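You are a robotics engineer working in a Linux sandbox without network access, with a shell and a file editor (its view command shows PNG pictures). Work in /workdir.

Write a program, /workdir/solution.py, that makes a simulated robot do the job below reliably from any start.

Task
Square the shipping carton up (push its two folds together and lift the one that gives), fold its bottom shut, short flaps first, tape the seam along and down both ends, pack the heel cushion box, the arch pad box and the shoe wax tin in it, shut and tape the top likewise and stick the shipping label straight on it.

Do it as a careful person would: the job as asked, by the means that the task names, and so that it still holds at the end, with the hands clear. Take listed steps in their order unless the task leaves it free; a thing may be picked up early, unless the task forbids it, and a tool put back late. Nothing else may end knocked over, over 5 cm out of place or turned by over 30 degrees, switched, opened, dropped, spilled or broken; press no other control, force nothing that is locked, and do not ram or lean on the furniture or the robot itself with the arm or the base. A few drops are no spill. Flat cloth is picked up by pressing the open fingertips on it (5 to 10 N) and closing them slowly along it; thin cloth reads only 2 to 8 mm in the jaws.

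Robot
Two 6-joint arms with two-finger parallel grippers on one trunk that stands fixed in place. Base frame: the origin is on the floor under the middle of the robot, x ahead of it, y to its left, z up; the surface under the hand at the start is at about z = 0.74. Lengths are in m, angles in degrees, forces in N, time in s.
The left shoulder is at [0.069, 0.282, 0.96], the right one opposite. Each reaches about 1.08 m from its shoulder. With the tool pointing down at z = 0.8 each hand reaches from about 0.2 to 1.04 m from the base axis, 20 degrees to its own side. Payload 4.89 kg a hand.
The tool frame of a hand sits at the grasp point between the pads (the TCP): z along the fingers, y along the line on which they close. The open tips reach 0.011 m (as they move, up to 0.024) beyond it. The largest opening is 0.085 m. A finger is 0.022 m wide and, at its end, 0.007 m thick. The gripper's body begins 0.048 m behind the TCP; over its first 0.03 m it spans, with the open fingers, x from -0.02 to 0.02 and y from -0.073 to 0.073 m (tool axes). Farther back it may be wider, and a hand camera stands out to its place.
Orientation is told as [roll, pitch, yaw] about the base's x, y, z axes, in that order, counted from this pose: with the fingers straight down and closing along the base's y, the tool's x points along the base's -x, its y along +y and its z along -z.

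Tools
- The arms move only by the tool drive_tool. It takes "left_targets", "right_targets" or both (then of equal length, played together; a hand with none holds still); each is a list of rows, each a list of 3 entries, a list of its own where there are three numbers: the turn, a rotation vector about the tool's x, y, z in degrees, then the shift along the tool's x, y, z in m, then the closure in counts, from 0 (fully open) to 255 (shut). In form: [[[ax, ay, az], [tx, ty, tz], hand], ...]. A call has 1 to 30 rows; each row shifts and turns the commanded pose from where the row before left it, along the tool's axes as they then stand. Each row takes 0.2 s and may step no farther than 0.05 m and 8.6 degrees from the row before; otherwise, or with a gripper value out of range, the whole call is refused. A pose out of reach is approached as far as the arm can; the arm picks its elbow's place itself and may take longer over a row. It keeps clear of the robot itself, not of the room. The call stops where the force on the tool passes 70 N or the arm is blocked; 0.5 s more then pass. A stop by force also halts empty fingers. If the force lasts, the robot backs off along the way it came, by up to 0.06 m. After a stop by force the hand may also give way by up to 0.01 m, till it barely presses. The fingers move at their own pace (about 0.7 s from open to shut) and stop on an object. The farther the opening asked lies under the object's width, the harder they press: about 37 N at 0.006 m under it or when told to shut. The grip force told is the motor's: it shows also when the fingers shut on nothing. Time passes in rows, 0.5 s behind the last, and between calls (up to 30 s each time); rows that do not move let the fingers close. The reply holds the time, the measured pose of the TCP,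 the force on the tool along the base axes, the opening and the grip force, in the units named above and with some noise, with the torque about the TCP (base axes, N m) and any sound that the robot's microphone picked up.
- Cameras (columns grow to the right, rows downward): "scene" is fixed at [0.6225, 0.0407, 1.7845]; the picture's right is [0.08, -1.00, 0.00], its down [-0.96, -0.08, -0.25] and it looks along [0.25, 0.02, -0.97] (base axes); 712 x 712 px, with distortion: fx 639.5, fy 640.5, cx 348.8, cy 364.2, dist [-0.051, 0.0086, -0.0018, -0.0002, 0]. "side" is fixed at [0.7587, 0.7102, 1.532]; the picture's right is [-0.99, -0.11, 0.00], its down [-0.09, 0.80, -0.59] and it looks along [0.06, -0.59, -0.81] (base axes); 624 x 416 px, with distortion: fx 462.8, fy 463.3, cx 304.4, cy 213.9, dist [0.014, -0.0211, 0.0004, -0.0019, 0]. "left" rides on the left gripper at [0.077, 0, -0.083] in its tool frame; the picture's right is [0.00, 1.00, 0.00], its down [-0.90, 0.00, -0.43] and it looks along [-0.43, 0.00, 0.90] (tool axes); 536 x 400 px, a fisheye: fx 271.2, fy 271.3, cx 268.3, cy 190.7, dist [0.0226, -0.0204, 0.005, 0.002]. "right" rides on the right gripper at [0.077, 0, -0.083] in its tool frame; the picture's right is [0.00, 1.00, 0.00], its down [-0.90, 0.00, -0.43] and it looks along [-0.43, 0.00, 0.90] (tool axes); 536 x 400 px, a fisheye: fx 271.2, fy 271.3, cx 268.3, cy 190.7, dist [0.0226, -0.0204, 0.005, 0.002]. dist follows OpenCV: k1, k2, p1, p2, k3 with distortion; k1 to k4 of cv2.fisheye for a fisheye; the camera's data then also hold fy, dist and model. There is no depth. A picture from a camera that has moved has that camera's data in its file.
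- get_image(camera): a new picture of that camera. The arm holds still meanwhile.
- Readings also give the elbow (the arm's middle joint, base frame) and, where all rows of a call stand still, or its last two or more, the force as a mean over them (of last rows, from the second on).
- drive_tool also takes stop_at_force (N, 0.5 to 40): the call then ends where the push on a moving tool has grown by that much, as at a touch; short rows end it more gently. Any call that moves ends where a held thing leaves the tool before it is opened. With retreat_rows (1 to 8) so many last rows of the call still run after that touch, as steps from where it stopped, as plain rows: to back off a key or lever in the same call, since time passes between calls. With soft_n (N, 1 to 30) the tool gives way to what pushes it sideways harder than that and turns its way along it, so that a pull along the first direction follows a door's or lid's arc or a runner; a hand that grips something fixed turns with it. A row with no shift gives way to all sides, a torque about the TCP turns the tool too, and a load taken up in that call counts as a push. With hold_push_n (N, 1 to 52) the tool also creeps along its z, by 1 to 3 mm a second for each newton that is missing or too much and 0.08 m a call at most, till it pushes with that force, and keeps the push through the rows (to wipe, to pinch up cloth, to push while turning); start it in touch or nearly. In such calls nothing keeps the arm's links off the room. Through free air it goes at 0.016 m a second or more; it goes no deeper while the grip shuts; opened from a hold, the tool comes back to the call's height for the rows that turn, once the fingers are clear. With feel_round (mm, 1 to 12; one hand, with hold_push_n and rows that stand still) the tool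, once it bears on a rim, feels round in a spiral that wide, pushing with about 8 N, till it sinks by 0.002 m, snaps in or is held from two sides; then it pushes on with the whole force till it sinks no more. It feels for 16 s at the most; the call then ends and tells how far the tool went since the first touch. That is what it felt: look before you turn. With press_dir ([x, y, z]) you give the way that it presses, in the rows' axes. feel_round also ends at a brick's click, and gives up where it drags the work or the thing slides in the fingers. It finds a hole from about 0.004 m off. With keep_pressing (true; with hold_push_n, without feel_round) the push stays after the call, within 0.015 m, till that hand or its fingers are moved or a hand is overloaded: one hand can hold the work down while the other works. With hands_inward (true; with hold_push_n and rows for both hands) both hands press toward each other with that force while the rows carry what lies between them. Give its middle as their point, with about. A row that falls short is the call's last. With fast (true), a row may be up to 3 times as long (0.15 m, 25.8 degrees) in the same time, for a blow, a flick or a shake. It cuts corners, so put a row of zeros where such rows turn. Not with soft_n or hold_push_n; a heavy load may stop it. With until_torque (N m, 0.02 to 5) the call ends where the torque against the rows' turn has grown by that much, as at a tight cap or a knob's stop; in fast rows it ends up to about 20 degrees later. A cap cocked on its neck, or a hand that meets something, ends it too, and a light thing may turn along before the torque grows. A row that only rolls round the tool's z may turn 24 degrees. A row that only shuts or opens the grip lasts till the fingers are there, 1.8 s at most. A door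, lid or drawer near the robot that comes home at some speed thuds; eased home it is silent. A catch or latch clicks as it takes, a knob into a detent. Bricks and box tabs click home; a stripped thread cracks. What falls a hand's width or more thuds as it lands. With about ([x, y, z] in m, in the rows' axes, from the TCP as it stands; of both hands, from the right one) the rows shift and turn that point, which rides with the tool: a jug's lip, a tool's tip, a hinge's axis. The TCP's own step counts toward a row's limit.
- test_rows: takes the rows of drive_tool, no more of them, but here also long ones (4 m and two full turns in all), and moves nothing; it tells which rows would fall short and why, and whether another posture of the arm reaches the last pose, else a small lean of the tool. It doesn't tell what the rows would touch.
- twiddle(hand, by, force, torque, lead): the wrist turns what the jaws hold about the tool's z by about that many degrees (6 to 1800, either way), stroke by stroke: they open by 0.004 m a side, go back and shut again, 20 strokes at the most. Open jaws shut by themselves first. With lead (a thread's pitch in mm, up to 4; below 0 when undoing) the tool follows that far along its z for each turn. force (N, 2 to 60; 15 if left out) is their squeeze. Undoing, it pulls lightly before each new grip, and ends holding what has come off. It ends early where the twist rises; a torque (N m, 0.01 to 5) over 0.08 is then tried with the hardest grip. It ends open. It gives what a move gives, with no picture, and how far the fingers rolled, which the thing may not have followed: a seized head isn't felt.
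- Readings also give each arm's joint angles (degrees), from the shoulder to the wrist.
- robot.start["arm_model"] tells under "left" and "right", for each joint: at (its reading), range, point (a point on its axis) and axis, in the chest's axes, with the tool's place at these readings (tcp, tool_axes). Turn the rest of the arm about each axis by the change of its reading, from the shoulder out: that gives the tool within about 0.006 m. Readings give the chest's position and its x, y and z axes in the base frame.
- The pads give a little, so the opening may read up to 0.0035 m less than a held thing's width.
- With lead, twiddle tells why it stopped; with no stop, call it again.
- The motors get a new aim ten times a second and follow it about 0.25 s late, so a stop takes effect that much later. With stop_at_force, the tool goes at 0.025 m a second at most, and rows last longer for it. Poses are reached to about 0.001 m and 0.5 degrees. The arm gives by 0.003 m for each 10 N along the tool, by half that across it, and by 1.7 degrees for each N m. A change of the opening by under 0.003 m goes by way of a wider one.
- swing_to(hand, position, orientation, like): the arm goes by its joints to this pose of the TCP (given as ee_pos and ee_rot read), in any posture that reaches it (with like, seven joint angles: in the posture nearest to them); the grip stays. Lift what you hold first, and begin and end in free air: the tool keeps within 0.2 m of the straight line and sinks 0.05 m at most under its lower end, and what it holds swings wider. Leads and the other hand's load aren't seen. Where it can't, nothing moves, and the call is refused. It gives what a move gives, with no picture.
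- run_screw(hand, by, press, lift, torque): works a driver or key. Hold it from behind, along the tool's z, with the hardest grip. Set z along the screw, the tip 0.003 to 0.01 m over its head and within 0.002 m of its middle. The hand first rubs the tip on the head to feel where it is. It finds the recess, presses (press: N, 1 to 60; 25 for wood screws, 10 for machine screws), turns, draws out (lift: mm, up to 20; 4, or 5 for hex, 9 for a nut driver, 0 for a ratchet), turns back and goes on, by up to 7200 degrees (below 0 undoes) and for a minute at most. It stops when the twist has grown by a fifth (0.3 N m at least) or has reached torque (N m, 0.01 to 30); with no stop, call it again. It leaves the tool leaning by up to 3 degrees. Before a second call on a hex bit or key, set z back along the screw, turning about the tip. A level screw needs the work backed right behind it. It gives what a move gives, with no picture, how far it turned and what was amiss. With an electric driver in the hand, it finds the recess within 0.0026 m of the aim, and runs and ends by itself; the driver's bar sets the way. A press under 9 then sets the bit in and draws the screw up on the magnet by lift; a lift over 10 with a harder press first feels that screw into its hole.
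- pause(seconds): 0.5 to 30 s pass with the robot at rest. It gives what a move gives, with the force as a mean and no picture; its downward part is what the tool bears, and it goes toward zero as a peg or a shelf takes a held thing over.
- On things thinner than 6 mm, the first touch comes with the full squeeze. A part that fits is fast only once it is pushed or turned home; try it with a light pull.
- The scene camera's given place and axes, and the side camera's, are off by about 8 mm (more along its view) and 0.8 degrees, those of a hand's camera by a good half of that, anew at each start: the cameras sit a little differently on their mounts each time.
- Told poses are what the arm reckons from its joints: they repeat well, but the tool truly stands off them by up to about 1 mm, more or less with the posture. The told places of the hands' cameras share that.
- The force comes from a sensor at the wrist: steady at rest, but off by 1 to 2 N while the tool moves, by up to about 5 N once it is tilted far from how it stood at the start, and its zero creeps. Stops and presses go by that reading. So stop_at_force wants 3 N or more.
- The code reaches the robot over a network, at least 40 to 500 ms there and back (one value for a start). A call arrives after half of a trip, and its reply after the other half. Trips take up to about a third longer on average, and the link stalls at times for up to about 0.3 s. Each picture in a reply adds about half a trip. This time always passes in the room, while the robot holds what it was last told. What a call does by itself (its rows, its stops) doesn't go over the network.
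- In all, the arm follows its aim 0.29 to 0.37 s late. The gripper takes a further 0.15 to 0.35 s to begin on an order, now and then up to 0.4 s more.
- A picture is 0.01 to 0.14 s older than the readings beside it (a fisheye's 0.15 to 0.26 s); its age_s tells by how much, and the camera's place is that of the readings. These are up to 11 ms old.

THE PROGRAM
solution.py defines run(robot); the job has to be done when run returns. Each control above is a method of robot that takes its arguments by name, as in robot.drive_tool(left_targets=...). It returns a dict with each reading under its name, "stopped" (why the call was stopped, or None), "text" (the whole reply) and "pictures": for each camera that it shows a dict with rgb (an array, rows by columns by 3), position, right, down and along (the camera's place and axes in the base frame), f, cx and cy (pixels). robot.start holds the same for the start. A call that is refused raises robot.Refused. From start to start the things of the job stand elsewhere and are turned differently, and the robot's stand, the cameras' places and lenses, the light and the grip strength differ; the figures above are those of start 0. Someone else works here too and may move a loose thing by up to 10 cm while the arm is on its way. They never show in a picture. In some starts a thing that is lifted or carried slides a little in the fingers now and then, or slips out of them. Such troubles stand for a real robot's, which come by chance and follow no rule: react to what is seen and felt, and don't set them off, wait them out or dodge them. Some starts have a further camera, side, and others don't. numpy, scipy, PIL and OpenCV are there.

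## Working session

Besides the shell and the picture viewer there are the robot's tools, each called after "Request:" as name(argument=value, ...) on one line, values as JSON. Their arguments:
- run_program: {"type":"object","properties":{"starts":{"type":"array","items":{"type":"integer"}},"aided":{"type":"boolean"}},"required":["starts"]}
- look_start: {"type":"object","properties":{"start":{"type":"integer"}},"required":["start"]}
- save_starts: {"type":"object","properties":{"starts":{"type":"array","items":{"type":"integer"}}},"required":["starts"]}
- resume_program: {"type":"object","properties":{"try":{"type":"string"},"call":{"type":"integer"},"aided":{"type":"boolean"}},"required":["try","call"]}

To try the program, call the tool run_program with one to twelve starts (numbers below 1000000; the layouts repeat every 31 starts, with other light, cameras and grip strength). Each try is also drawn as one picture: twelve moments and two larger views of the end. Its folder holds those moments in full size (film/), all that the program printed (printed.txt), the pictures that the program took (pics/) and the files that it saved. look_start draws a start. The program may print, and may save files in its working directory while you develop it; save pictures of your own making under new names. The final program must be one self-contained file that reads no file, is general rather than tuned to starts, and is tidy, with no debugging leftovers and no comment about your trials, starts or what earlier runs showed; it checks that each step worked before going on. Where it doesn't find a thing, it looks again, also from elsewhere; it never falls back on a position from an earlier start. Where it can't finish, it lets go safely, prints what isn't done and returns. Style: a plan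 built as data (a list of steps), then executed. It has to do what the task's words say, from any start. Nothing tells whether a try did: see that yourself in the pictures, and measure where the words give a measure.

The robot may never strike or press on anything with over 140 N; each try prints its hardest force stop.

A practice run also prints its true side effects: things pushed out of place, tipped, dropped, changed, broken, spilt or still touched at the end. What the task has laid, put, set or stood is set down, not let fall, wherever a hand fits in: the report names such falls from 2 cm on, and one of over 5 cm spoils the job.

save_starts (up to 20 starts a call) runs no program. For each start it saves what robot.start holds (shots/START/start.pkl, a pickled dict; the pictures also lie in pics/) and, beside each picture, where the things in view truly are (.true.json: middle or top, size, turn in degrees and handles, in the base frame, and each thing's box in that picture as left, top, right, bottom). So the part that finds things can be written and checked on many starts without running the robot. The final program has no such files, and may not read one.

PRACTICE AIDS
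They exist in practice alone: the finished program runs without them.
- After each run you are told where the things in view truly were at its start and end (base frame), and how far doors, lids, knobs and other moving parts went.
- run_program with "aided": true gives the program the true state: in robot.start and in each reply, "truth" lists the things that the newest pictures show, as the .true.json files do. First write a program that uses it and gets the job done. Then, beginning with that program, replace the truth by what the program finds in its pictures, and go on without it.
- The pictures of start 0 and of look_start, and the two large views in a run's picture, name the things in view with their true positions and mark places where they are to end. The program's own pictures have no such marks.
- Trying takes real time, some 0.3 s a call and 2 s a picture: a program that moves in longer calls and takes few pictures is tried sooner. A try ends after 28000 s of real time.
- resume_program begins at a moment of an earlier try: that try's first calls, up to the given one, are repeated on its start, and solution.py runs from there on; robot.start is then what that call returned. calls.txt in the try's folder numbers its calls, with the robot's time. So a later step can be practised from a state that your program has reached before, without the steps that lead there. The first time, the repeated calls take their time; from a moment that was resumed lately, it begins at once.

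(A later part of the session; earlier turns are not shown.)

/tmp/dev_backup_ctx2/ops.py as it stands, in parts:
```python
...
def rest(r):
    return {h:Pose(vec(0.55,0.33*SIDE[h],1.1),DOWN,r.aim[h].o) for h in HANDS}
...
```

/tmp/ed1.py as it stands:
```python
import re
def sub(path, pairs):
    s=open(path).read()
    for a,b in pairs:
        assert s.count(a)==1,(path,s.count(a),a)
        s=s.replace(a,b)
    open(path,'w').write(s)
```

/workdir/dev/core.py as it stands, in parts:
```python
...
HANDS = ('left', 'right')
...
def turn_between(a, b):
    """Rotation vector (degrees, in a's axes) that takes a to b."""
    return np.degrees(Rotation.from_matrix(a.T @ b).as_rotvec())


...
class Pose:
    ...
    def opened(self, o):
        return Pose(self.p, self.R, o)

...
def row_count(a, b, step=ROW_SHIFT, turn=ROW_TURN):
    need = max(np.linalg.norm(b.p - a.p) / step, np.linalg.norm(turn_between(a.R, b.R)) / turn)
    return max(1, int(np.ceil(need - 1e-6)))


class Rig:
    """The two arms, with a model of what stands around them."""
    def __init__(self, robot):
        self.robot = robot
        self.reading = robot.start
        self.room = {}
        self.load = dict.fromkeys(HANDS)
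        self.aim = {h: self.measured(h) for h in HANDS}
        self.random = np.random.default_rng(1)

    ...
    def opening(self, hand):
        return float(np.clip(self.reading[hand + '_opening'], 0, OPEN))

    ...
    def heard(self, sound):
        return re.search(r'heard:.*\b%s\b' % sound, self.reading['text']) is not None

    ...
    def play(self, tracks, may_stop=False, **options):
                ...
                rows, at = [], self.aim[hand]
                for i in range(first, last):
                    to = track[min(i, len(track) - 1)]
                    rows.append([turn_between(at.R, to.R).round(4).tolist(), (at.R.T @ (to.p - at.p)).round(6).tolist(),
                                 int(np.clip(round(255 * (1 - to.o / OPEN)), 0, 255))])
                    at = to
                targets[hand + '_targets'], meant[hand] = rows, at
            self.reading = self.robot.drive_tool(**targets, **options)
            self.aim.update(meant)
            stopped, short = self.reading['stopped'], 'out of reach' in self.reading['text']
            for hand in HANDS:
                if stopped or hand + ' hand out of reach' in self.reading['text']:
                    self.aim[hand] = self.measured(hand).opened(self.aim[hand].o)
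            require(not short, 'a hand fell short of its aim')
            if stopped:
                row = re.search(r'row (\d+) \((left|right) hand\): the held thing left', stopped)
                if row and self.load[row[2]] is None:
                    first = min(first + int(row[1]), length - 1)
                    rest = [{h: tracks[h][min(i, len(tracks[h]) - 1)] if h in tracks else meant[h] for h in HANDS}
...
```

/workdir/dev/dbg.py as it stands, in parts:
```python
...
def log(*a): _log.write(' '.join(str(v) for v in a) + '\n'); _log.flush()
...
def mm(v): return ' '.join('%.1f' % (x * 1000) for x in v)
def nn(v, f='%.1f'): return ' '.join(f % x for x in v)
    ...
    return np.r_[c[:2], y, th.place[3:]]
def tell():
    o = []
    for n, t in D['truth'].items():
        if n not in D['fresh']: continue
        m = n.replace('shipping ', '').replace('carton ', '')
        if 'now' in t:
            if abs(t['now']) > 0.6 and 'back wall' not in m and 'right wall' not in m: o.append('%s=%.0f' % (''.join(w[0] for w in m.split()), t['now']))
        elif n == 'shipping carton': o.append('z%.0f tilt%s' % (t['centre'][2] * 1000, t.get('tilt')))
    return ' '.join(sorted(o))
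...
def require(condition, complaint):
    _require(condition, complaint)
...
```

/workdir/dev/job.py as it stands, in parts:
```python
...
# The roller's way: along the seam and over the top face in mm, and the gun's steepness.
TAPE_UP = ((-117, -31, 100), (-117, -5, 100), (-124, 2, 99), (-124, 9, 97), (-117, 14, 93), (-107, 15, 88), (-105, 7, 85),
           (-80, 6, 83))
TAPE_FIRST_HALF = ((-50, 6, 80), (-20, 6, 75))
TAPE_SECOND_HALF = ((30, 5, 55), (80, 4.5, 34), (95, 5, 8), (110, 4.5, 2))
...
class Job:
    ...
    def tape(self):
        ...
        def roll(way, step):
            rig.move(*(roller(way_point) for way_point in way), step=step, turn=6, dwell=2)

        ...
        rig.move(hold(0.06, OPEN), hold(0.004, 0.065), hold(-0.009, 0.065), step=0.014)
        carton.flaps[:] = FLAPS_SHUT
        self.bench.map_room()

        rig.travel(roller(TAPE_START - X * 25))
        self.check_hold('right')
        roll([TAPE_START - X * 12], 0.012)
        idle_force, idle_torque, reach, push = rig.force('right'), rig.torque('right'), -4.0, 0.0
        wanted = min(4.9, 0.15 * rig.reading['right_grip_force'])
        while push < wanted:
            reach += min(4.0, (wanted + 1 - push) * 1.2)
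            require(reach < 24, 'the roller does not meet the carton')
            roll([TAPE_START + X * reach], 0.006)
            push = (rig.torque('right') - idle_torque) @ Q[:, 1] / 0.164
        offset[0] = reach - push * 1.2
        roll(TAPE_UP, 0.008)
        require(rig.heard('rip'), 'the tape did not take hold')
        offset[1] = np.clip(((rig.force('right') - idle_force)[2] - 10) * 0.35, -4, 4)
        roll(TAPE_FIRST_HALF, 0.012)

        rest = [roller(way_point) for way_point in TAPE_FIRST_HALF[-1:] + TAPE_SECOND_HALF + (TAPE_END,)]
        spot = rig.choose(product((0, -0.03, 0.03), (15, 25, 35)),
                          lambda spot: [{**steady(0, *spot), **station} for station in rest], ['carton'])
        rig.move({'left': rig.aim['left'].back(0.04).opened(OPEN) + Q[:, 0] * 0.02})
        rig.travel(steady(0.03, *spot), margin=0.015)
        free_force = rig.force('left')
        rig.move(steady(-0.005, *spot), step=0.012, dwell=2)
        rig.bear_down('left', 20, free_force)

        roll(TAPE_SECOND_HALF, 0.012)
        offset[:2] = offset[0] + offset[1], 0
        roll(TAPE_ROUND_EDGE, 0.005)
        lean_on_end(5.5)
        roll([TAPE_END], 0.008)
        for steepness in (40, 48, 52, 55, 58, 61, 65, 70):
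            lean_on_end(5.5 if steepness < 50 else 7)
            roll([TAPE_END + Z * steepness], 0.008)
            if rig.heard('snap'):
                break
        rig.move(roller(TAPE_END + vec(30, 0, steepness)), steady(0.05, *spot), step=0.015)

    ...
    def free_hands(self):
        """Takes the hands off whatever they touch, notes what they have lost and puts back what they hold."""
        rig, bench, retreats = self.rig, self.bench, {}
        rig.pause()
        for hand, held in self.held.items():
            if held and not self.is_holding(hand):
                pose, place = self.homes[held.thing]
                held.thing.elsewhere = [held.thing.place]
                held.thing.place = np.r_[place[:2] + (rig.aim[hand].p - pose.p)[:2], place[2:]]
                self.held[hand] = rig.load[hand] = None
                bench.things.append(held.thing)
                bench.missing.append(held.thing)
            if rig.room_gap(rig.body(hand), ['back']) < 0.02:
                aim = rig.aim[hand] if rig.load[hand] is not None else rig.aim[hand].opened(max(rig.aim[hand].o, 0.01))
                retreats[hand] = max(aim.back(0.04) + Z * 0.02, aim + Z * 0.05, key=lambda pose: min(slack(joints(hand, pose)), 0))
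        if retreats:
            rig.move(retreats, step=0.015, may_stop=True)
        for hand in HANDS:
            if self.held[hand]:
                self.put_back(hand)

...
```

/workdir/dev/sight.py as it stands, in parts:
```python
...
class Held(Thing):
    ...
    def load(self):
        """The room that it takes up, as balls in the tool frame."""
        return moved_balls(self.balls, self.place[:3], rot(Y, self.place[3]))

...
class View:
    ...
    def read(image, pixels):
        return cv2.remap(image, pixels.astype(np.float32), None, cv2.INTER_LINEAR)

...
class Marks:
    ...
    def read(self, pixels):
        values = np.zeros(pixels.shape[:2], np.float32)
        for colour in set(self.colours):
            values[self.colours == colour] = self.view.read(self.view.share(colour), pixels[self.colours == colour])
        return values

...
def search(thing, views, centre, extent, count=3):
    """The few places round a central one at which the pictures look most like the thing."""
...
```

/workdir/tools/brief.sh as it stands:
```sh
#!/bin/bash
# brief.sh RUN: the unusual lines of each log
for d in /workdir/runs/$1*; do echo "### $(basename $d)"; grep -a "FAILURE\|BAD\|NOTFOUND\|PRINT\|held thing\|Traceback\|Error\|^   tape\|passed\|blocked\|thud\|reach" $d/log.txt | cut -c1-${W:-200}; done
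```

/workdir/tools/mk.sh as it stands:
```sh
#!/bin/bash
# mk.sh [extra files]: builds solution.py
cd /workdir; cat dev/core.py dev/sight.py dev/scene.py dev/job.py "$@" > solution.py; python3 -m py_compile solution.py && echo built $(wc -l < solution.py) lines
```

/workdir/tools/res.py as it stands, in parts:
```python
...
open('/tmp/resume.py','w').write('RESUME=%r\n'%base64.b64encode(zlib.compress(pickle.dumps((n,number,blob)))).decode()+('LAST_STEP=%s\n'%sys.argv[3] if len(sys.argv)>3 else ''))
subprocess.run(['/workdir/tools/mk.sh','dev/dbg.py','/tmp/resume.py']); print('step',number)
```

View /workdir/v/a.png

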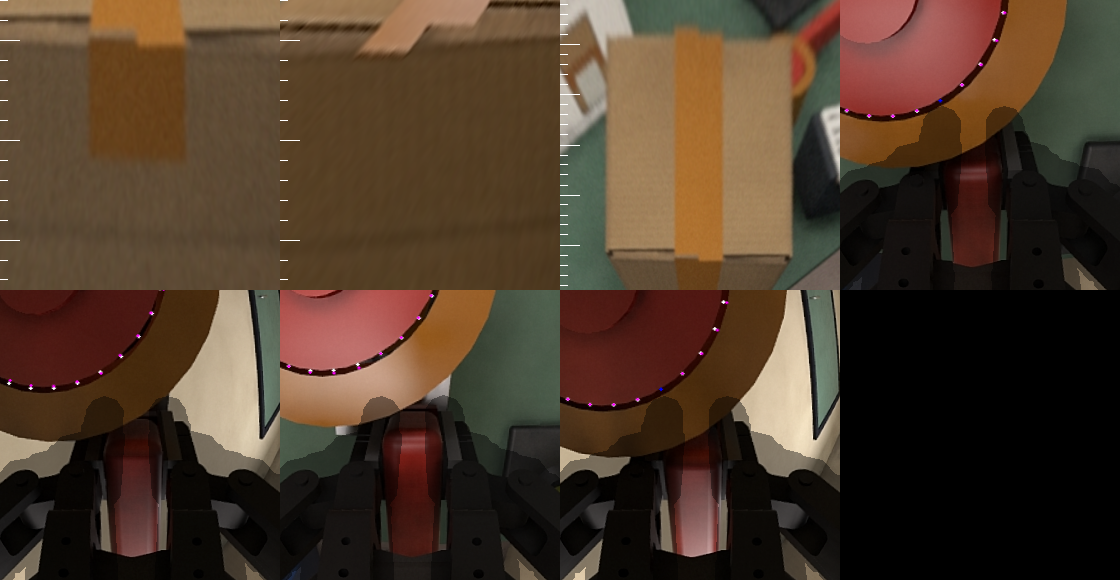

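```bash
cd /workdir && grep -a "tape:15\(52\|69\)" runs/031_start[23]/log.txt runs/033*/log.txt | sed 's/.*start//; s/log.txt//; s/|r.* F/F/' | cut -c1-110 | awk '{print}' | head -70; cat > /tmp/ed2.py <<'E'
exec(open('/tmp/ed1.py').read().split('\nsub(')[0])
sub('dev/core.py',[
("""        self.room = {}
""","""        self.room, self.sounds = {}, ''
"""),
("""        return re.search(r'heard:.*\\b%s\\b' % sound, self.reading['text']) is not None

    def pause(self, seconds=0.5):
        self.reading = self.robot.pause(seconds=seconds)
""","""        return re.search(r'\\b%s\\b' % sound, self.sounds) is not None

    def pause(self, seconds=0.5):
        self.reading = self.robot.pause(seconds=seconds)

    def settle(self, free_hands):
        \"\"\"Lets the arms come to rest. A stop leaves their aim a little uncertain; a hand in free air shows it.\"\"\"
        self.pause()
        for hand in free_hands:
            aim, measured = self.aim[hand], self.measured(hand)
            if row_count(aim, measured, 0.0015, 0.8) > 1:
                self.aim[hand] = measured.opened(aim.o)
"""),
("""            self.aim.update(meant)
""","""            self.aim.update(meant)
            self.sounds += ''.join(re.findall(r'heard:(.*)', self.reading['text']))
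"""),
])
sub('dev/scene.py',[
("""        rig.pause()
        arms =""","""        rig.settle([hand for hand in HANDS if hand in cameras and rig.load[hand] is None])
        arms ="""),
])
sub('dev/job.py',[
("""TAPE_UP = ((-117, -31, 100), (-117, -5, 100), (-124, 2, 99), (-124, 9, 97), (-117, 14, 93), (-107, 15, 88), (-105, 7, 85),
           (-80, 6, 83))
""","""TAPE_UP_WALL = ((-117, -31, 100), (-117, -20, 100))
TAPE_ONTO_TOP = ((-117, -5, 100), (-124, 2, 99), (-124, 9, 97), (-117, 14, 93), (-107, 15, 88), (-105, 7, 85), (-80, 6, 83))
"""),
("""        wanted = min(4.9, 0.15 * rig.reading['right_grip_force'])
        while push < wanted:
            reach += min(4.0, (wanted + 1 - push) * 1.2)
""","""        rig.sounds, prised = '', rig.opening('right') + 0.001
        while push < 4.7 and rig.opening('right') < prised:
            reach += min(4.0, (5.7 - push) * 1.2)
"""),
("""        roll(TAPE_UP, 0.008)
        require(rig.heard('rip'), 'the tape did not take hold')
""","""        roll(TAPE_UP_WALL, 0.008)
        require(rig.heard('rip'), 'the tape did not take hold')
        roll(TAPE_ONTO_TOP, 0.008)
"""),
("""        for steepness in (40, 48""","""        rig.sounds = ''
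        for steepness in (40, 48"""),
])
sub('dev/dbg.py',[("def tell():","""_settle = Rig.settle
def settle(self, hands):
    before = dict(self.aim); _settle(self, hands)
    for h in hands:
        if self.aim[h] is not before[h]: log('   SYNC', h, mm(self.aim[h].p - before[h].p), nn(turn_between(before[h].R, self.aim[h].R)))
Rig.settle = settle
def tell():""")])
E
python3 /tmp/ed2.py; sed -i 's/"FAILURE\\|BAD/"FAILURE\\|SYNC\\|BAD/' tools/brief.sh; grep -a -m1 -B3 -A3 "rip" runs/033_start22/calls.txt | cut -c1-300
```

```text
2/:122 235.1 tape:1552[4] F-0.9 0.5 -5.9 o21.9 T0.04 -0.27 -0.21 g40
2/:123 236.5 tape:1552[3] F0.6 -2.6 -6.5 o21.9 T-0.22 -0.61 -0.12 g40
2/:124 238.0 tape:1552[3] F3.4 -2.6 -5.9 o21.9 T-0.39 -0.84 -0.11 g40 heard: rip
2/:132 263.9 tape:1569[30] F-1.0 1.2 -2.2 o21.9 T-0.21 -0.18 -0.21 g40 heard: rip, rip, rip, rip
2/:133 265.3 tape:1569[3] F-1.4 0.8 -3.4 o21.9 T-0.09 -0.24 -0.18 g40
2/:304 575.9 tape:1552[4] F0.7 -0.7 -6.4 o21.9 T-0.01 -0.43 -0.01 g40
2/:305 577.3 tape:1552[3] F1.9 -1.5 -6.3 o21.9 T-0.21 -0.72 -0.05 g40 heard: rip
2/:306 578.8 tape:1552[3] F3.3 -1.1 -5.7 o21.9 T-0.39 -0.80 -0.04 g40
2/:307 580.3 tape:1552[3] F3.3 -2.1 -5.3 o21.9 T-0.47 -0.84 0.00 g40
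2/:315 606.1 tape:1569[30] F0.1 1.3 -5.3 o21.9 T0.10 -0.31 -0.12 g40 heard: rip, rip, rip, rip
2/:316 607.6 tape:1569[3] F-0.7 1.3 -4.3 o21.9 T0.02 -0.22 -0.19 g40
3/:156 283.4 tape:1552[4] F2.2 -2.2 -5.7 o22.0 T0.19 -0.25 0.24 g38
3/:157 285.4 tape:1552[3] F3.6 -4.5 -5.6 o22.0 T-0.15 -0.57 0.22 g38 heard: rip
3/:158 286.8 tape:1552[3] F5.0 -4.9 -4.7 o22.0 T-0.29 -0.57 0.29 g38
3/:159 288.1 tape:1552[3] F5.4 -4.5 -5.0 o22.0 T-0.41 -0.69 0.18 g38
3/:167 312.3 tape:1569[30] F2.1 -1.9 -0.2 o22.0 T-0.17 -0.23 0.38 g38 heard: rip, rip, rip, rip
3/:168 313.7 tape:1569[3] F1.9 -0.6 -0.6 o22.0 T-0.12 -0.23 0.39 g38
3/:339 615.8 tape:1552[4] F1.7 -1.6 -5.0 o22.0 T0.25 -0.01 0.30 g37
3/:340 617.1 tape:1552[3] F4.1 -3.8 -4.5 o22.0 T-0.14 -0.34 0.42 g38
3/:341 618.5 tape:1552[3] F4.8 -4.3 -3.5 o22.0 T-0.34 -0.53 0.34 g38 heard: rip
3/:342 619.8 tape:1552[3] F5.6 -4.1 -3.6 o22.0 T-0.49 -0.65 0.28 g38
3/:350 644.1 tape:1569[30] F2.4 -0.8 -0.9 o22.0 T-0.11 -0.10 0.28 g37 heard: rip, rip, rip
3/:351 645.5 tape:1569[3] F1.4 -1.1 -1.7 o22.0 T0.03 -0.21 0.35 g38
22/:137 266.3 tape:1569[4] F2.3 -2.8 -0.7 o22.0 T-0.55 0.06 0.14 g24
22/:138 267.7 tape:1569[3] F3.4 -2.3 -0.6 o22.0 T-0.76 -0.04 0.05 g24
22/:139 269.2 tape:1569[3] F3.3 -3.6 -1.4 o22.0 T-0.66 -0.23 0.07 g24
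22/:202 390.4 tape:1569[4] F1.6 -1.0 -1.0 o22.0 T-0.46 0.24 0.13 g23
22/:203 391.9 tape:1569[3] F3.6 -3.1 -2.3 o22.0 T-0.55 -0.16 0.19 g24
22/:204 393.4 tape:1569[3] F4.6 -4.1 -1.3 o22.0 T-0.74 -0.25 0.18 g23 heard: rip
22/:385 739.4 tape:1569[4] F0.6 -0.6 -1.8 o22.0 T-0.25 0.25 0.09 g24
22/:386 740.9 tape:1569[3] F3.6 -2.5 -2.0 o22.0 T-0.52 -0.17 0.18 g24
22/:387 742.3 tape:1569[3] F4.1 -2.9 -1.0 o22.0 T-0.69 -0.16 0.19 g23 heard: rip
24/:159 281.1 tape:1569[4] F1.7 1.8 -5.1 o22.0 T-0.02 -0.07 -0.11 g29
24/:160 282.4 tape:1569[3] F3.7 0.7 -5.4 o22.0 T-0.27 -0.39 -0.15 g30
24/:161 283.8 tape:1569[3] F4.9 -0.8 -4.4 o22.0 T-0.40 -0.50 -0.11 g30 heard: rip
24/:343 609.4 tape:1569[4] F3.6 0.8 -4.8 o22.0 T-0.17 -0.26 -0.03 g29
24/:344 610.7 tape:1569[3] F4.5 -0.7 -4.6 o22.0 T-0.34 -0.45 -0.02 g30 heard: rip
24/:345 612.1 tape:1569[3] F5.6 -1.5 -4.1 o22.0 T-0.49 -0.53 0.04 g29
33/:122 240.6 tape:1569[4] F1.7 -0.4 -3.7 o22.0 T0.08 0.00 0.36 g33
33/:123 242.1 tape:1569[3] F3.6 -2.5 -3.6 o22.0 T-0.30 -0.34 0.33 g33
33/:124 243.6 tape:1569[3] F5.5 -3.4 -3.1 o22.0 T-0.44 -0.55 0.34 g33 heard: rip
33/:125 245.0 tape:1569[3] F6.1 -4.2 -3.3 o22.0 T-0.47 -0.66 0.35 g33
33/:305 592.8 tape:1569[4] F2.2 -0.4 -3.7 o22.0 T0.04 -0.01 0.38 g33
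33/:306 594.2 tape:1569[3] F4.6 -2.3 -3.3 o22.0 T-0.31 -0.38 0.42 g33
33/:307 595.7 tape:1569[3] F5.9 -3.3 -3.3 o22.0 T-0.45 -0.60 0.45 g33 heard: rip
33/:308 597.1 tape:1569[3] F5.8 -3.5 -3.2 o22.0 T-0.56 -0.61 0.45 g32
37/:136 239.6 tape:1569[4] F3.4 -3.0 -3.5 o22.0 T-0.25 -0.10 0.30 g32
37/:137 240.9 tape:1569[3] F5.2 -4.5 -3.6 o22.0 T-0.36 -0.41 0.29 g32 heard: rip
37/:138 242.2 tape:1569[3] F5.2 -5.4 -4.0 o22.0 T-0.43 -0.48 0.31 g32
37/:317 556.3 tape:1569[4] F1.8 -2.0 -3.3 o22.0 T-0.02 0.11 0.32 g31
37/:318 557.6 tape:1569[3] F4.9 -4.2 -2.7 o22.0 T-0.42 -0.34 0.36 g32 heard: rip
37/:319 558.9 tape:1569[3] F5.3 -5.3 -3.2 o22.0 T-0.45 -0.50 0.40 g32
```

```bash
cd /workdir && cat > /tmp/ed2.py <<'E'
exec(open('/tmp/ed1.py').read().split('\nsub(')[0])
sub('dev/job.py',[
("""        while push < 4.7 and rig.opening('right') < prised:
            reach += min(4.0, (5.7 - push) * 1.2)
""","""        while push < (4.5 if rig.heard('rip') else 6) and rig.opening('right') < prised:
            reach += np.clip((5.7 - push) * 1.2, 1, 4)
"""),
])
E
python3 /tmp/ed2.py; python3 tools/dry2.py 2 | grep -v "r-tape gun': -0.00[012]\|'l-carton': -\?0.0}\|'r-label feeder': 0.0004\| sim 1" | cut -c1-170; tools/mk.sh dev/dbg.py
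```

```text
== start 2
   flat [ 0.788 -0.02   0.   ] -> [] work [0.735 0.025]
   calls 172 pics 113 sim 615 cpu 21.9
built 1988 lines
```

Request:
run_program(starts=[50,51,44,60,62,47,42,59], aided=true)

```text
start 50: the program ran to its end; ended at 447 s after 257 calls; force stops 0; side effects: none; picture: runs/034_start50/film.png
truly, at the start (base frame, m): shipping carton middle [0.828, 0.108, 0.742], turned -74.0 degrees; heel cushion box middle [0.725, 0.427, 0.767], turned 178.0 degrees; shipping carton inside top [0.785, 0.096, 0.833], turned -74.0 degrees; arch pad box middle [0.722, 0.347, 0.764], turned 178.0 degrees; shoe wax tin middle [0.719, 0.268, 0.761], turned 178.0 degrees; shipping label middle [0.689, -0.277, 0.815], turned -63.0 degrees; order board middle [0.722, 0.349, 0.744], turned 178.0 degrees; label feeder middle [0.702, -0.27, 0.777], turned -63.0 degrees; shipping carton back bottom flap middle [0.784, -0.091, 0.752], turned to 0.0 degrees (shut 90.0, open 0.0); shipping carton front bottom flap middle [0.735, 0.082, 0.742], turned to 0.0 degrees (shut 90.0, open 0.0); shipping carton left bottom flap middle [0.734, 0.103, 0.749], turned to 0.0 degrees (shut 90.0, open 0.0)
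truly, at the end (base frame, m): shipping carton middle [0.795, 0.098, 0.792], turned -42.0 degrees; heel cushion box middle [0.727, 0.074, 0.765], turned -131.0 degrees; shipping carton inside top [0.734, 0.03, 0.748], turned -42.0 degrees; arch pad box middle [0.722, 0.347, 0.764], turned 178.0 degrees; shoe wax tin middle [0.72, 0.283, 0.761], turned 180.0 degrees; shipping label middle [0.689, -0.277, 0.815], turned -63.0 degrees; label feeder middle [0.702, -0.27, 0.777], turned -63.0 degrees; order board middle [0.722, 0.349, 0.744], turned 178.0 degrees; shipping carton left top flap middle [0.652, 0.102, 0.885], turned to -0.0 degrees (shut 90.0, open 0.0); shipping carton front top flap middle [0.795, 0.099, 0.889], turned to -1.1 degrees (shut 90.0, open 0.0); red tape gun middle [0.881, -0.347, 0.769], turned 87.0 degrees; shipping carton back top flap middle [0.677, -0.041, 0.889], turned to 1.2 degrees (shut 90.0, open 0.0); shipping carton left wall middle [0.652, 0.102, 0.792], turned to 88.3 degrees (shut 90.0, open 0.0)
truly, parts that move: shipping carton back bottom flap turns from 90 (shut) to 0 (open) degrees: 0 at the start, -1.3 to 90.3 on the way, 90.1 at the end; shipping carton front bottom flap turns from 90 (shut) to 0 (open) degrees: 0 at the start, 0 to 90.3 on the way, 90.1 at the end; shipping carton left bottom flap turns from 90 (shut) to 0 (open) degrees: 0 at the start, -0.1 to 116.6 on the way, 89.8 at the end; shipping carton left wall turns from 90 (shut) to 0 (open) degrees: 2 at the start, 2 to 129 on the way, 88.3 at the end; shipping carton left top flap turns from 90 (shut) to 0 (open) degrees: 0 at the start, 0 to 0 on the way, -0 at the end; shipping carton front top flap turns from 90 (shut) to 0 (open) degrees: 0 at the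 start, -1.1 to 2 on the way, -1.1 at the end; shipping carton back wall turns from 90 (shut) to 0 (open) degrees: 178 at the start, 51 to 178 on the way, 91.7 at the end; shipping carton back top flap turns from 90 (shut) to 0 (open) degrees: 0 at the start, 0 to 2.9 on the way, 1.2 at the end
Trouble while trying to pack the arch pad box: there is no room for the arms.
Trouble while trying to pack the arch pad box: there is no room for the arms.
Trouble while trying to pack the arch pad box: there is no room for the arms.
Trouble while trying to pack the arch pad box: there is no room for the arms.
Trouble while trying to pack the arch pad box: there is no room for the arms.
Trouble while trying to pack the arch pad box: there is no room for the arms.
Not done: pack the arch pad box; pack the shoe wax tin; fold the short top flaps; fold the long top flaps; tape the top; put the gun back; check the top tape; peel the label off the feeder; stick the label on; check the label; take the hands away.

start 51: the program ran to its end; ended at 741 s after 379 calls; force stops 0; side effects: none; picture: runs/034_start51/film.png
truly, at the start (base frame, m): heel cushion box middle [0.861, 0.337, 0.767], turned 80.0 degrees; shipping carton inside top [0.773, 0.13, 0.833], turned -93.0 degrees; arch pad box middle [0.782, 0.351, 0.764], turned 80.0 degrees; shoe wax tin middle [0.704, 0.365, 0.761], turned 80.0 degrees; shipping label middle [0.726, -0.263, 0.815], turned -94.0 degrees; shipping carton back bottom flap middle [0.712, -0.047, 0.752], turned to 0.0 degrees (shut 90.0, open 0.0); shipping carton right bottom flap middle [0.715, -0.068, 0.745], turned to -0.0 degrees (shut 90.0, open 0.0); label feeder middle [0.74, -0.264, 0.777], turned -94.0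 degrees; shipping carton back wall middle [0.808, -0.052, 0.752], turned to 178.0 degrees (shut 90.0, open 0.0); shipping carton right wall middle [0.807, -0.072, 0.745], turned to 2.0 degrees (shut 90.0, open 0.0); shipping carton front bottom flap middle [0.721, 0.132, 0.742], turned to 0.0 degrees (shut 90.0, open 0.0); shipping carton left bottom flap middle [0.726, 0.152, 0.749], turned to 0.0 degrees (shut 90.0, open 0.0); order board middle [0.784, 0.351, 0.744], turned 80.0 degrees; shipping carton right top flap middle [0.899, -0.077, 0.745], turned to -0.0 degrees (shut 90.0, open 0.0); shipping carton back top flap middle [0.904, -0.057, 0.752], turned to 0.0 degrees (shut 90.0, open 0.0)
truly, at the end (base frame, m): shipping carton middle [0.794, 0.109, 0.792], turned -40.0 degrees; heel cushion box middle [0.728, 0.084, 0.765], turned 50.0 degrees; shipping carton inside top [0.735, 0.038, 0.748], turned -40.0 degrees; arch pad box middle [0.778, 0.034, 0.762], turned 51.0 degrees; shoe wax tin middle [0.677, 0.019, 0.76], turned 80.0 degrees; shipping label middle [0.715, 0.006, 0.845], turned -130.0 degrees; label feeder middle [0.74, -0.264, 0.777], turned -94.0 degrees; order board middle [0.784, 0.351, 0.744], turned 80.0 degrees; shipping carton left top flap middle [0.687, 0.08, 0.839], turned to 89.9 degrees (shut 90.0, open 0.0); shipping carton left wall middle [0.651, 0.108, 0.792], turned to 88.5 degrees (shut 90.0, open 0.0); red tape gun middle [0.897, -0.329, 0.769], turned 93.0 degrees; shipping carton front top flap middle [0.765, 0.074, 0.843], turned to 90.1 degrees (shut 90.0, open 0.0)
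truly, parts that move: shipping carton back bottom flap turns from 90 (shut) to 0 (open) degrees: 0 at the start, 0 to 90.3 on the way, 90 at the end; shipping carton right bottom flap turns from 90 (shut) to 0 (open) degrees: -0 at the start, -0 to 126.4 on the way, 89.7 at the end; shipping carton back wall turns from 90 (shut) to 0 (open) degrees: 178 at the start, 50 to 178 on the way, 91.5 at the end; shipping carton right wall turns from 90 (shut) to 0 (open) degrees: 2 at the start, 2 to 130 on the way, 88.5 at the end; shipping carton front bottom flap turns from 90 (shut) to 0 (open) degrees: 0 at the start, 0 to 90.3 on the way, 90 at the end; shipping carton left bottom flap turns from 90 (shut) to 0 (open) degrees: 0 at the start, -0.1 to 114.4 on the way, 89.7 at the end; shipping carton right top flap turns from 90 (shut) to 0 (open) degrees: -0 at the start, -0 to 113 on the way, 89.9 at the end; shipping carton back top flap turns from 90 (shut) to 0 (open) degrees: 0 at the start, -0.1 to 90.3 on the way, 90.1 at the end
The carton is packed, taped and labelled.

start 44: the program ran to its end; ended at 686 s after 377 calls; force stops 0; side effects: none; picture: runs/034_start44/film.png
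truly, at the start (base frame, m): shipping carton middle [0.83, 0.001, 0.742], turned -89.0 degrees; heel cushion box middle [0.897, 0.321, 0.767], turned 122.0 degrees; shipping carton inside top [0.785, 0.0, 0.833], turned -89.0 degrees; arch pad box middle [0.829, 0.278, 0.764], turned 122.0 degrees; shoe wax tin middle [0.762, 0.236, 0.761], turned 122.0 degrees; shipping label middle [0.688, -0.384, 0.815], turned -71.0 degrees; label feeder middle [0.701, -0.379, 0.777], turned -71.0 degrees; shipping carton back bottom flap middle [0.738, -0.181, 0.752], turned to 0.0 degrees (shut 90.0, open 0.0); shipping carton right bottom flap middle [0.742, -0.201, 0.745], turned to -0.0 degrees (shut 90.0, open 0.0); shipping carton back wall middle [0.834, -0.179, 0.752], turned to 178.0 degrees (shut 90.0, open 0.0); order board middle [0.831, 0.279, 0.744], turned 122.0 degrees; shipping carton front bottom flap middle [0.734, -0.001, 0.742], turned to 0.0 degrees (shut 90.0, open 0.0); shipping carton left bottom flap middle [0.737, 0.019, 0.749], turned to 0.0 degrees (shut 90.0, open 0.0); red tape gun middle [0.889, -0.466, 0.769], turned 94.0 degrees
truly, at the end (base frame, m): shipping carton middle [0.793, 0.003, 0.792], turned -39.0 degrees; heel cushion box middle [0.729, -0.023, 0.765], turned 51.0 degrees; shipping carton inside top [0.736, -0.069, 0.748], turned -39.0 degrees; arch pad box middle [0.78, -0.075, 0.762], turned 50.0 degrees; shoe wax tin middle [0.675, -0.09, 0.76], turned 128.0 degrees; shipping label middle [0.715, -0.103, 0.845], turned -129.0 degrees; label feeder middle [0.701, -0.379, 0.777], turned -71.0 degrees; shipping carton back top flap middle [0.71, -0.107, 0.843], turned to 90.1 degrees (shut 90.0, open 0.0); shipping carton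 back wall middle [0.681, -0.143, 0.792], turned to 91.2 degrees (shut 90.0, open 0.0); red tape gun middle [0.884, -0.464, 0.769], turned 92.0 degrees; order board middle [0.831, 0.279, 0.744], turned 122.0 degrees; shipping carton right top flap middle [0.788, -0.112, 0.839], turned to 89.9 degrees (shut 90.0, open 0.0)
truly, parts that move: shipping carton back bottom flap turns from 90 (shut) to 0 (open) degrees: 0 at the start, 0 to 90.3 on the way, 90 at the end; shipping carton right bottom flap turns from 90 (shut) to 0 (open) degrees: -0 at the start, -0 to 125.9 on the way, 89.7 at the end; shipping carton back wall turns from 90 (shut) to 0 (open) degrees: 178 at the start, 50.3 to 178 on the way, 91.2 at the end; shipping carton front bottom flap turns from 90 (shut) to 0 (open) degrees: 0 at the start, 0 to 90.3 on the way, 90 at the end; shipping carton left bottom flap turns from 90 (shut) to 0 (open) degrees: 0 at the start, -0.1 to 116.1 on the way, 89.7 at the end; shipping carton left wall turns from 90 (shut) to 0 (open) degrees: 2 at the start, 2 to 129.7 on the way, 88.8 at the end; shipping carton left top flap turns from 90 (shut) to 0 (open) degrees: 0 at the start, 0 to 114.9 on the way, 89.9 at the end; shipping carton front top flap turns from 90 (shut) to 0 (open) degrees: 0 at the start, -0.5 to 90.3 on the way, 90.1 at the end
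The carton is packed, taped and labelled.

start 60: the program ran to its end; ended at 723 s after 379 calls; force stops 0; side effects: none; picture: runs/034_start60/film.png
truly, at the start (base frame, m): shipping carton middle [0.869, -0.002, 0.742], turned -130.0 degrees; heel cushion box middle [0.867, 0.302, 0.767], turned 59.0 degrees; shipping carton inside top [0.835, 0.027, 0.833], turned -130.0 degrees; arch pad box middle [0.798, 0.343, 0.764], turned 59.0 degrees; shoe wax tin middle [0.73, 0.384, 0.761], turned 59.0 degrees; shipping label middle [0.69, -0.342, 0.815], turned -124.0 degrees; label feeder middle [0.702, -0.35, 0.777], turned -124.0 degrees; shipping carton back wall middle [0.753, -0.139, 0.752], turned to 178.0 degrees (shut 90.0, open 0.0); shipping carton back top flap middle [0.826, -0.202, 0.752], turned to 0.0 degrees (shut 90.0, open 0.0); shipping carton right bottom flap middle [0.669, -0.095, 0.745], turned to -0.0 degrees (shut 90.0, open 0.0); shipping carton back bottom flap middle [0.679, -0.077, 0.752], turned to 0.0 degrees (shut 90.0, open 0.0); order board middle [0.8, 0.342, 0.744], turned 59.0 degrees; red tape gun middle [0.896, -0.46, 0.769], turned 86.0 degrees; cream tray middle [0.833, 0.685, 0.757], turned -90.0 degrees; shipping carton front top flap middle [0.942, -0.064, 0.742], turned to 0.0 degrees (shut 90.0, open 0.0); shipping carton left wall middle [0.882, 0.013, 0.749], turned to 2.0 degrees (shut 90.0, open 0.0)
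truly, at the end (base frame, m): shipping carton middle [0.792, 0.082, 0.792], turned -39.0 degrees; heel cushion box middle [0.727, 0.055, 0.765], turned 52.0 degrees; shipping carton inside top [0.735, 0.01, 0.748], turned -39.0 degrees; arch pad box middle [0.776, 0.005, 0.762], turned 51.0 degrees; shoe wax tin middle [0.675, -0.01, 0.76], turned 65.0 degrees; shipping label middle [0.714, -0.023, 0.845], turned -128.0 degrees; label feeder middle [0.702, -0.35, 0.777], turned -124.0 degrees; order board middle [0.8, 0.342, 0.744], turned 59.0 degrees; red tape gun middle [0.897, -0.459, 0.769], turned 85.0 degrees; shipping carton left top flap middle [0.685, 0.051, 0.839], turned to 89.9 degrees (shut 90.0, open 0.0); shipping carton left wall middle [0.648, 0.078, 0.792], turned to 88.8 degrees (shut 90.0, open 0.0)
truly, parts that move: shipping carton back wall turns from 90 (shut) to 0 (open) degrees: 178 at the start, 50.2 to 178 on the way, 91.2 at the end; shipping carton back top flap turns from 90 (shut) to 0 (open) degrees: 0 at the start, 0 to 90.3 on the way, 90.1 at the end; shipping carton right bottom flap turns from 90 (shut) to 0 (open) degrees: -0 at the start, -0 to 124 on the way, 89.7 at the end; shipping carton back bottom flap turns from 90 (shut) to 0 (open) degrees: 0 at the start, 0 to 90.3 on the way, 90 at the end; shipping carton front top flap turns from 90 (shut) to 0 (open) degrees: 0 at the start, -1.5 to 90.3 on the way, 90.1 at the end; shipping carton left wall turns from 90 (shut) to 0 (open) degrees: 2 at the start, 2 to 129.8 on the way, 88.8 at the end; shipping carton right wall turns from 90 (shut) to 0 (open) degrees: 2 at the start, 2 to 129.8 on the way, 88.8 at the end; shipping carton left bottom flap turns from 90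 (shut) to 0 (open) degrees: 0 at the start, 0 to 115.4 on the way, 89.7 at the end
The carton is packed, taped and labelled.

start 62: the program ran to its end; ended at 850 s after 403 calls; force stops 0; side effects: none; picture: runs/034_start62/film.png
truly, at the start (base frame, m): shipping carton middle [0.845, 0.09, 0.742], turned -107.0 degrees; heel cushion box middle [0.872, 0.439, 0.767], turned 136.0 degrees; shipping carton inside top [0.803, 0.103, 0.833], turned -107.0 degrees; arch pad box middle [0.817, 0.381, 0.764], turned 136.0 degrees; shoe wax tin middle [0.762, 0.324, 0.761], turned 136.0 degrees; shipping label middle [0.718, -0.301, 0.815], turned -104.0 degrees; label feeder middle [0.731, -0.304, 0.777], turned -104.0 degrees; shipping carton back bottom flap middle [0.7, -0.053, 0.752], turned to 0.0 degrees (shut 90.0, open 0.0); shipping carton back wall middle [0.792, -0.082, 0.752], turned to 178.0 degrees (shut 90.0, open 0.0); shipping carton back top flap middle [0.884, -0.11, 0.752], turned to 0.0 degrees (shut 90.0, open 0.0); red tape gun middle [0.883, -0.338, 0.769], turned 90.0 degrees; order board middle [0.818, 0.382, 0.744], turned 136.0 degrees; shipping carton front bottom flap middle [0.753, 0.119, 0.742], turned to 0.0 degrees (shut 90.0, open 0.0); shipping carton left bottom flap middle [0.763, 0.137, 0.749], turned to 0.0 degrees (shut 90.0, open 0.0); shipping carton left wall middle [0.851, 0.109, 0.749], turned to 2.0 degrees (shut 90.0, open 0.0)
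truly, at the end (base frame, m): shipping carton middle [0.791, 0.096, 0.792], turned -38.0 degrees; heel cushion box middle [0.727, 0.07, 0.765], turned 52.0 degrees; shipping carton inside top [0.734, 0.024, 0.748], turned -38.0 degrees; arch pad box middle [0.777, 0.017, 0.762], turned -128.0 degrees; shoe wax tin middle [0.673, 0.003, 0.76], turned 146.0 degrees; shipping label middle [0.716, -0.009, 0.845], turned -128.0 degrees; label feeder middle [0.731, -0.304, 0.777], turned -104.0 degrees; order board middle [0.818, 0.382, 0.744], turned 136.0 degrees; red tape gun middle [0.881, -0.336, 0.769], turned 89.0 degrees; shipping carton left top flap middle [0.684, 0.065, 0.839], turned to 89.9 degrees (shut 90.0, open 0.0); shipping carton left wall middle [0.648, 0.092, 0.792], turned to 88.6 degrees (shut 90.0, open 0.0)
truly, parts that move: shipping carton back bottom flap turns from 90 (shut) to 0 (open) degrees: 0 at the start, 0 to 90.3 on the way, 90 at the end; shipping carton back wall turns from 90 (shut) to 0 (open) degrees: 178 at the start, 50.1 to 178 on the way, 91.4 at the end; shipping carton back top flap turns from 90 (shut) to 0 (open) degrees: 0 at the start, -1.5 to 90.3 on the way, 90.1 at the end; shipping carton front bottom flap turns from 90 (shut) to 0 (open) degrees: 0 at the start, 0 to 90.3 on the way, 90 at the end; shipping carton left bottom flap turns from 90 (shut) to 0 (open) degrees: 0 at the start, -0.1 to 115.3 on the way, 89.7 at the end; shipping carton left wall turns from 90 (shut) to 0 (open) degrees: 2 at the start, 2 to 129.9 on the way, 88.6 at the end; shipping carton right bottom flap turns from 90 (shut) to 0 (open) degrees: -0 at the start, -0 to 124.1 on the way, 89.7 at the end; shipping carton left top flap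 turns from 90 (shut) to 0 (open) degrees: 0 at the start, 0 to 112.8 on the way, 89.9 at the end
Trouble while trying to tape the bottom: the tape gun has slipped out of the fingers.
The carton is packed, taped and labelled.

start 47: the program ran to its end; ended at 1129 s after 597 calls; force stops 0; side effects: none; picture: runs/034_start47/film.png
truly, at the start (base frame, m): shipping carton middle [0.753, -0.009, 0.742], turned -63.0 degrees; heel cushion box middle [0.836, 0.24, 0.767], turned -36.0 degrees; shipping carton inside top [0.713, -0.029, 0.833], turned -63.0 degrees; arch pad box middle [0.883, 0.305, 0.764], turned -36.0 degrees; shoe wax tin middle [0.93, 0.368, 0.761], turned -36.0 degrees; shipping label middle [0.678, -0.394, 0.815], turned -74.0 degrees; shipping carton front bottom flap middle [0.667, -0.053, 0.742], turned to 0.0 degrees (shut 90.0, open 0.0); shipping carton left bottom flap middle [0.661, -0.033, 0.749], turned to 0.0 degrees (shut 90.0, open 0.0); shipping carton back bottom flap middle [0.748, -0.213, 0.752], turned to 0.0 degrees (shut 90.0, open 0.0); label feeder middle [0.692, -0.39, 0.777], turned -74.0 degrees; shipping carton left wall middle [0.743, 0.009, 0.749], turned to 2.0 degrees (shut 90.0, open 0.0); shipping carton back wall middle [0.834, -0.17, 0.752], turned to 178.0 degrees (shut 90.0, open 0.0); shipping carton left top flap middle [0.826, 0.051, 0.749], turned to 0.0 degrees (shut 90.0, open 0.0); shipping carton front top flap middle [0.839, 0.034, 0.742], turned to 0.0 degrees (shut 90.0, open 0.0); order board middle [0.882, 0.303, 0.744], turned -36.0 degrees
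truly, at the end (base frame, m): shipping carton middle [0.796, 0.037, 0.792], turned -40.0 degrees; heel cushion box middle [0.732, 0.011, 0.765], turned 50.0 degrees; shipping carton inside top [0.737, -0.033, 0.748], turned -40.0 degrees; arch pad box middle [0.783, -0.04, 0.762], turned 50.0 degrees; shoe wax tin middle [0.676, -0.054, 0.76], turned -47.0 degrees; shipping label middle [0.716, -0.066, 0.845], turned -131.0 degrees; label feeder middle [0.692, -0.39, 0.777], turned -74.0 degrees; red tape gun middle [0.868, -0.424, 0.769], turned 84.0 degrees; shipping carton back wall middle [0.682, -0.107, 0.792], turned to 92.0 degrees (shut 90.0, open 0.0); shipping carton back top flap middle [0.712, -0.072, 0.843], turned to 90.1 degrees (shut 90.0, open 0.0); order board middle [0.882, 0.303, 0.744], turned -36.0 degrees; shipping carton right top flap middle [0.789, -0.079, 0.839], turned to 89.9 degrees (shut 90.0, open 0.0)
truly, parts that move: shipping carton front bottom flap turns from 90 (shut) to 0 (open) degrees: 0 at the start, -0.1 to 90.3 on the way, 90 at the end; shipping carton left bottom flap turns from 90 (shut) to 0 (open) degrees: 0 at the start, -0.1 to 118.1 on the way, 89.7 at the end; shipping carton back bottom flap turns from 90 (shut) to 0 (open) degrees: 0 at the start, -0.2 to 90.3 on the way, 90 at the end; shipping carton left wall turns from 90 (shut) to 0 (open) degrees: 2 at the start, 2 to 129.6 on the way, 88 at the end; shipping carton back wall turns from 90 (shut) to 0 (open) degrees: 178 at the start, 50.4 to 178 on the way, 92 at the end; shipping carton left top flap turns from 90 (shut) to 0 (open) degrees: 0 at the start, 0 to 114.6 on the way, 89.9 at the end; shipping carton front top flap turns from 90 (shut)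 to 0 (open) degrees: 0 at the start, -1.1 to 90.3 on the way, 90.1 at the end; shipping carton back top flap turns from 90 (shut) to 0 (open) degrees: 0 at the start, -0.3 to 90.3 on the way, 90.1 at the end
Trouble while trying to check the bottom tape: the tape does not cover the seam.
Trouble while trying to check the bottom tape: the tape does not cover the seam.
Trouble while trying to check the top tape: the tape does not cover the seam.
The carton is packed, taped and labelled.

start 42: the program ran to its end; ended at 877 s after 451 calls; force stops 0; side effects: none; picture: runs/034_start42/film.png
truly, at the start (base frame, m): shipping carton middle [0.807, 0.081, 0.742], turned -85.0 degrees; heel cushion box middle [0.841, 0.351, 0.767], turned -110.0 degrees; shipping carton inside top [0.762, 0.077, 0.833], turned -85.0 degrees; arch pad box middle [0.916, 0.323, 0.764], turned -110.0 degrees; shoe wax tin middle [0.991, 0.296, 0.761], turned -110.0 degrees; shipping label middle [0.784, -0.286, 0.815], turned -88.0 degrees; shipping carton back bottom flap middle [0.726, -0.106, 0.752], turned to 0.0 degrees (shut 90.0, open 0.0); shipping carton front bottom flap middle [0.711, 0.073, 0.742], turned to 0.0 degrees (shut 90.0, open 0.0); shipping carton left bottom flap middle [0.713, 0.093, 0.749], turned to 0.0 degrees (shut 90.0, open 0.0); shipping carton back wall middle [0.822, -0.098, 0.752], turned to 178.0 degrees (shut 90.0, open 0.0); label feeder middle [0.798, -0.285, 0.777], turned -88.0 degrees; shipping carton left wall middle [0.805, 0.101, 0.749], turned to 2.0 degrees (shut 90.0, open 0.0)
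truly, at the end (base frame, m): shipping carton middle [0.795, 0.112, 0.792], turned -39.0 degrees; heel cushion box middle [0.733, 0.084, 0.765], turned -128.0 degrees; shipping carton inside top [0.737, 0.04, 0.748], turned -39.0 degrees; arch pad box middle [0.782, 0.032, 0.762], turned 51.0 degrees; shoe wax tin middle [0.679, 0.02, 0.76], turned -180.0 degrees; shipping label middle [0.717, 0.005, 0.845], turned -129.0 degrees; label feeder middle [0.798, -0.285, 0.777], turned -88.0 degrees; shipping carton left top flap middle [0.688, 0.081, 0.839], turned to 89.9 degrees (shut 90.0, open 0.0); shipping carton left wall middle [0.652, 0.109, 0.792], turned to 88.5 degrees (shut 90.0, open 0.0); shipping carton front top flap middle [0.766, 0.076, 0.843], turned to 90.1 degrees (shut 90.0, open 0.0)
truly, parts that move: shipping carton back bottom flap turns from 90 (shut) to 0 (open) degrees: 0 at the start, 0 to 90.3 on the way, 90 at the end; shipping carton front bottom flap turns from 90 (shut) to 0 (open) degrees: 0 at the start, 0 to 90.3 on the way, 90 at the end; shipping carton left bottom flap turns from 90 (shut) to 0 (open) degrees: 0 at the start, -0.1 to 114.8 on the way, 89.7 at the end; shipping carton back wall turns from 90 (shut) to 0 (open) degrees: 178 at the start, 50.6 to 178 on the way, 91.5 at the end; shipping carton left wall turns from 90 (shut) to 0 (open) degrees: 2 at the start, 2 to 129.4 on the way, 88.5 at the end; shipping carton left top flap turns from 90 (shut) to 0 (open) degrees: 0 at the start, 0 to 113.5 on the way, 89.9 at the end; shipping carton front top flap turns from 90 (shut) to 0 (open) degrees: 0 at the start, -1.1 to 90.3 on the way, 90.1 at the end; shipping carton back top flap turns from 90 (shut) to 0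 (open) degrees: 0 at the start, 0 to 90.3 on the way, 90.1 at the end
Trouble while trying to pack the heel cushion box: the heel cushion box has slid in the fingers.
Trouble while trying to put the gun back: the tape gun has slipped out of the fingers.
Trouble while trying to put the gun back: the tape gun has slipped out of the fingers.
The carton is packed, taped and labelled.

start 59: the program ran to its end; ended at 704 s after 373 calls; force stops 0; side effects: none; picture: runs/034_start59/film.png
truly, at the start (base frame, m): heel cushion box middle [0.7, 0.561, 0.767], turned -154.0 degrees; shipping carton inside top [0.776, 0.211, 0.833], turned -92.0 degrees; arch pad box middle [0.736, 0.489, 0.764], turned -154.0 degrees; shoe wax tin middle [0.77, 0.419, 0.761], turned -154.0 degrees; shipping label middle [0.677, -0.138, 0.815], turned -100.0 degrees; label feeder middle [0.69, -0.141, 0.777], turned -100.0 degrees; shipping carton back bottom flap middle [0.719, 0.032, 0.752], turned to 0.0 degrees (shut 90.0, open 0.0); shipping carton right bottom flap middle [0.722, 0.012, 0.745], turned to -0.0 degrees (shut 90.0, open 0.0); shipping carton back wall middle [0.815, 0.029, 0.752], turned to 178.0 degrees (shut 90.0, open 0.0); shipping carton right wall middle [0.815, 0.009, 0.745], turned to 2.0 degrees (shut 90.0, open 0.0); shipping carton front bottom flap middle [0.725, 0.212, 0.742], turned to 0.0 degrees (shut 90.0, open 0.0); shipping carton left bottom flap middle [0.729, 0.232, 0.749], turned to 0.0 degrees (shut 90.0, open 0.0); shipping carton right top flap middle [0.907, 0.007, 0.745], turned to -0.0 degrees (shut 90.0, open 0.0); shipping carton left wall middle [0.821, 0.229, 0.749], turned to 2.0 degrees (shut 90.0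, open 0.0); shipping carton back top flap middle [0.912, 0.027, 0.752], turned to 0.0 degrees (shut 90.0, open 0.0)
truly, at the end (base frame, m): shipping carton middle [0.794, 0.217, 0.792], turned -42.0 degrees; heel cushion box middle [0.727, 0.194, 0.765], turned -131.0 degrees; shipping carton inside top [0.733, 0.148, 0.748], turned -42.0 degrees; arch pad box middle [0.774, 0.14, 0.762], turned -131.0 degrees; shoe wax tin middle [0.671, 0.131, 0.76], turned -151.0 degrees; shipping label middle [0.709, 0.118, 0.845], turned -132.0 degrees; shipping carton left top flap middle [0.686, 0.192, 0.839], turned to 89.9 degrees (shut 90.0, open 0.0); shipping carton left wall middle [0.651, 0.221, 0.792], turned to 88.5 degrees (shut 90.0, open 0.0); order board middle [0.735, 0.492, 0.744], turned -154.0 degrees; shipping carton front top flap middle [0.763, 0.183, 0.843], turned to 90.1 degrees (shut 90.0, open 0.0); shipping carton back top flap middle [0.705, 0.111, 0.843], turned to 90.1 degrees (shut 90.0, open 0.0); shipping carton left bottom flap middle [0.686, 0.192, 0.745], turned to 89.7 degrees (shut 90.0, open 0.0); label feeder middle [0.69, -0.141, 0.777], turned -100.0 degrees; shipping carton right top flap middle [0.783, 0.102, 0.839], turned to 89.9 degrees (shut 90.0, open 0.0); shipping carton front bottom flap middle [0.763, 0.183, 0.742], turned to 90.0 degrees (shut 90.0, open 0.0)
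truly, parts that move: shipping carton back bottom flap turns from 90 (shut) to 0 (open) degrees: 0 at the start, -2.4 to 90.3 on the way, 90 at the end; shipping carton right bottom flap turns from 90 (shut) to 0 (open) degrees: -0 at the start, -0 to 124.3 on the way, 89.7 at the end; shipping carton back wall turns from 90 (shut) to 0 (open) degrees: 178 at the start, 49.5 to 178 on the way, 91.5 at the end; shipping carton right wall turns from 90 (shut) to 0 (open) degrees: 2 at the start, 2 to 130.5 on the way, 88.5 at the end; shipping carton front bottom flap turns from 90 (shut) to 0 (open) degrees: 0 at the start, 0 to 90.3 on the way, 90 at the end; shipping carton left bottom flap turns from 90 (shut) to 0 (open) degrees: 0 at the start, 0 to 114.4 on the way, 89.7 at the end; shipping carton right top flap turns from 90 (shut) to 0 (open) degrees: -0 at the start, -0 to 113.2 on the way, 89.9 at the end; shipping carton left wall turns from 90 (shut) to 0 (open) degrees: 2 at the start, 2 to 130.5 on the way, 88.5 at the end
The carton is packed, taped and labelled.
```

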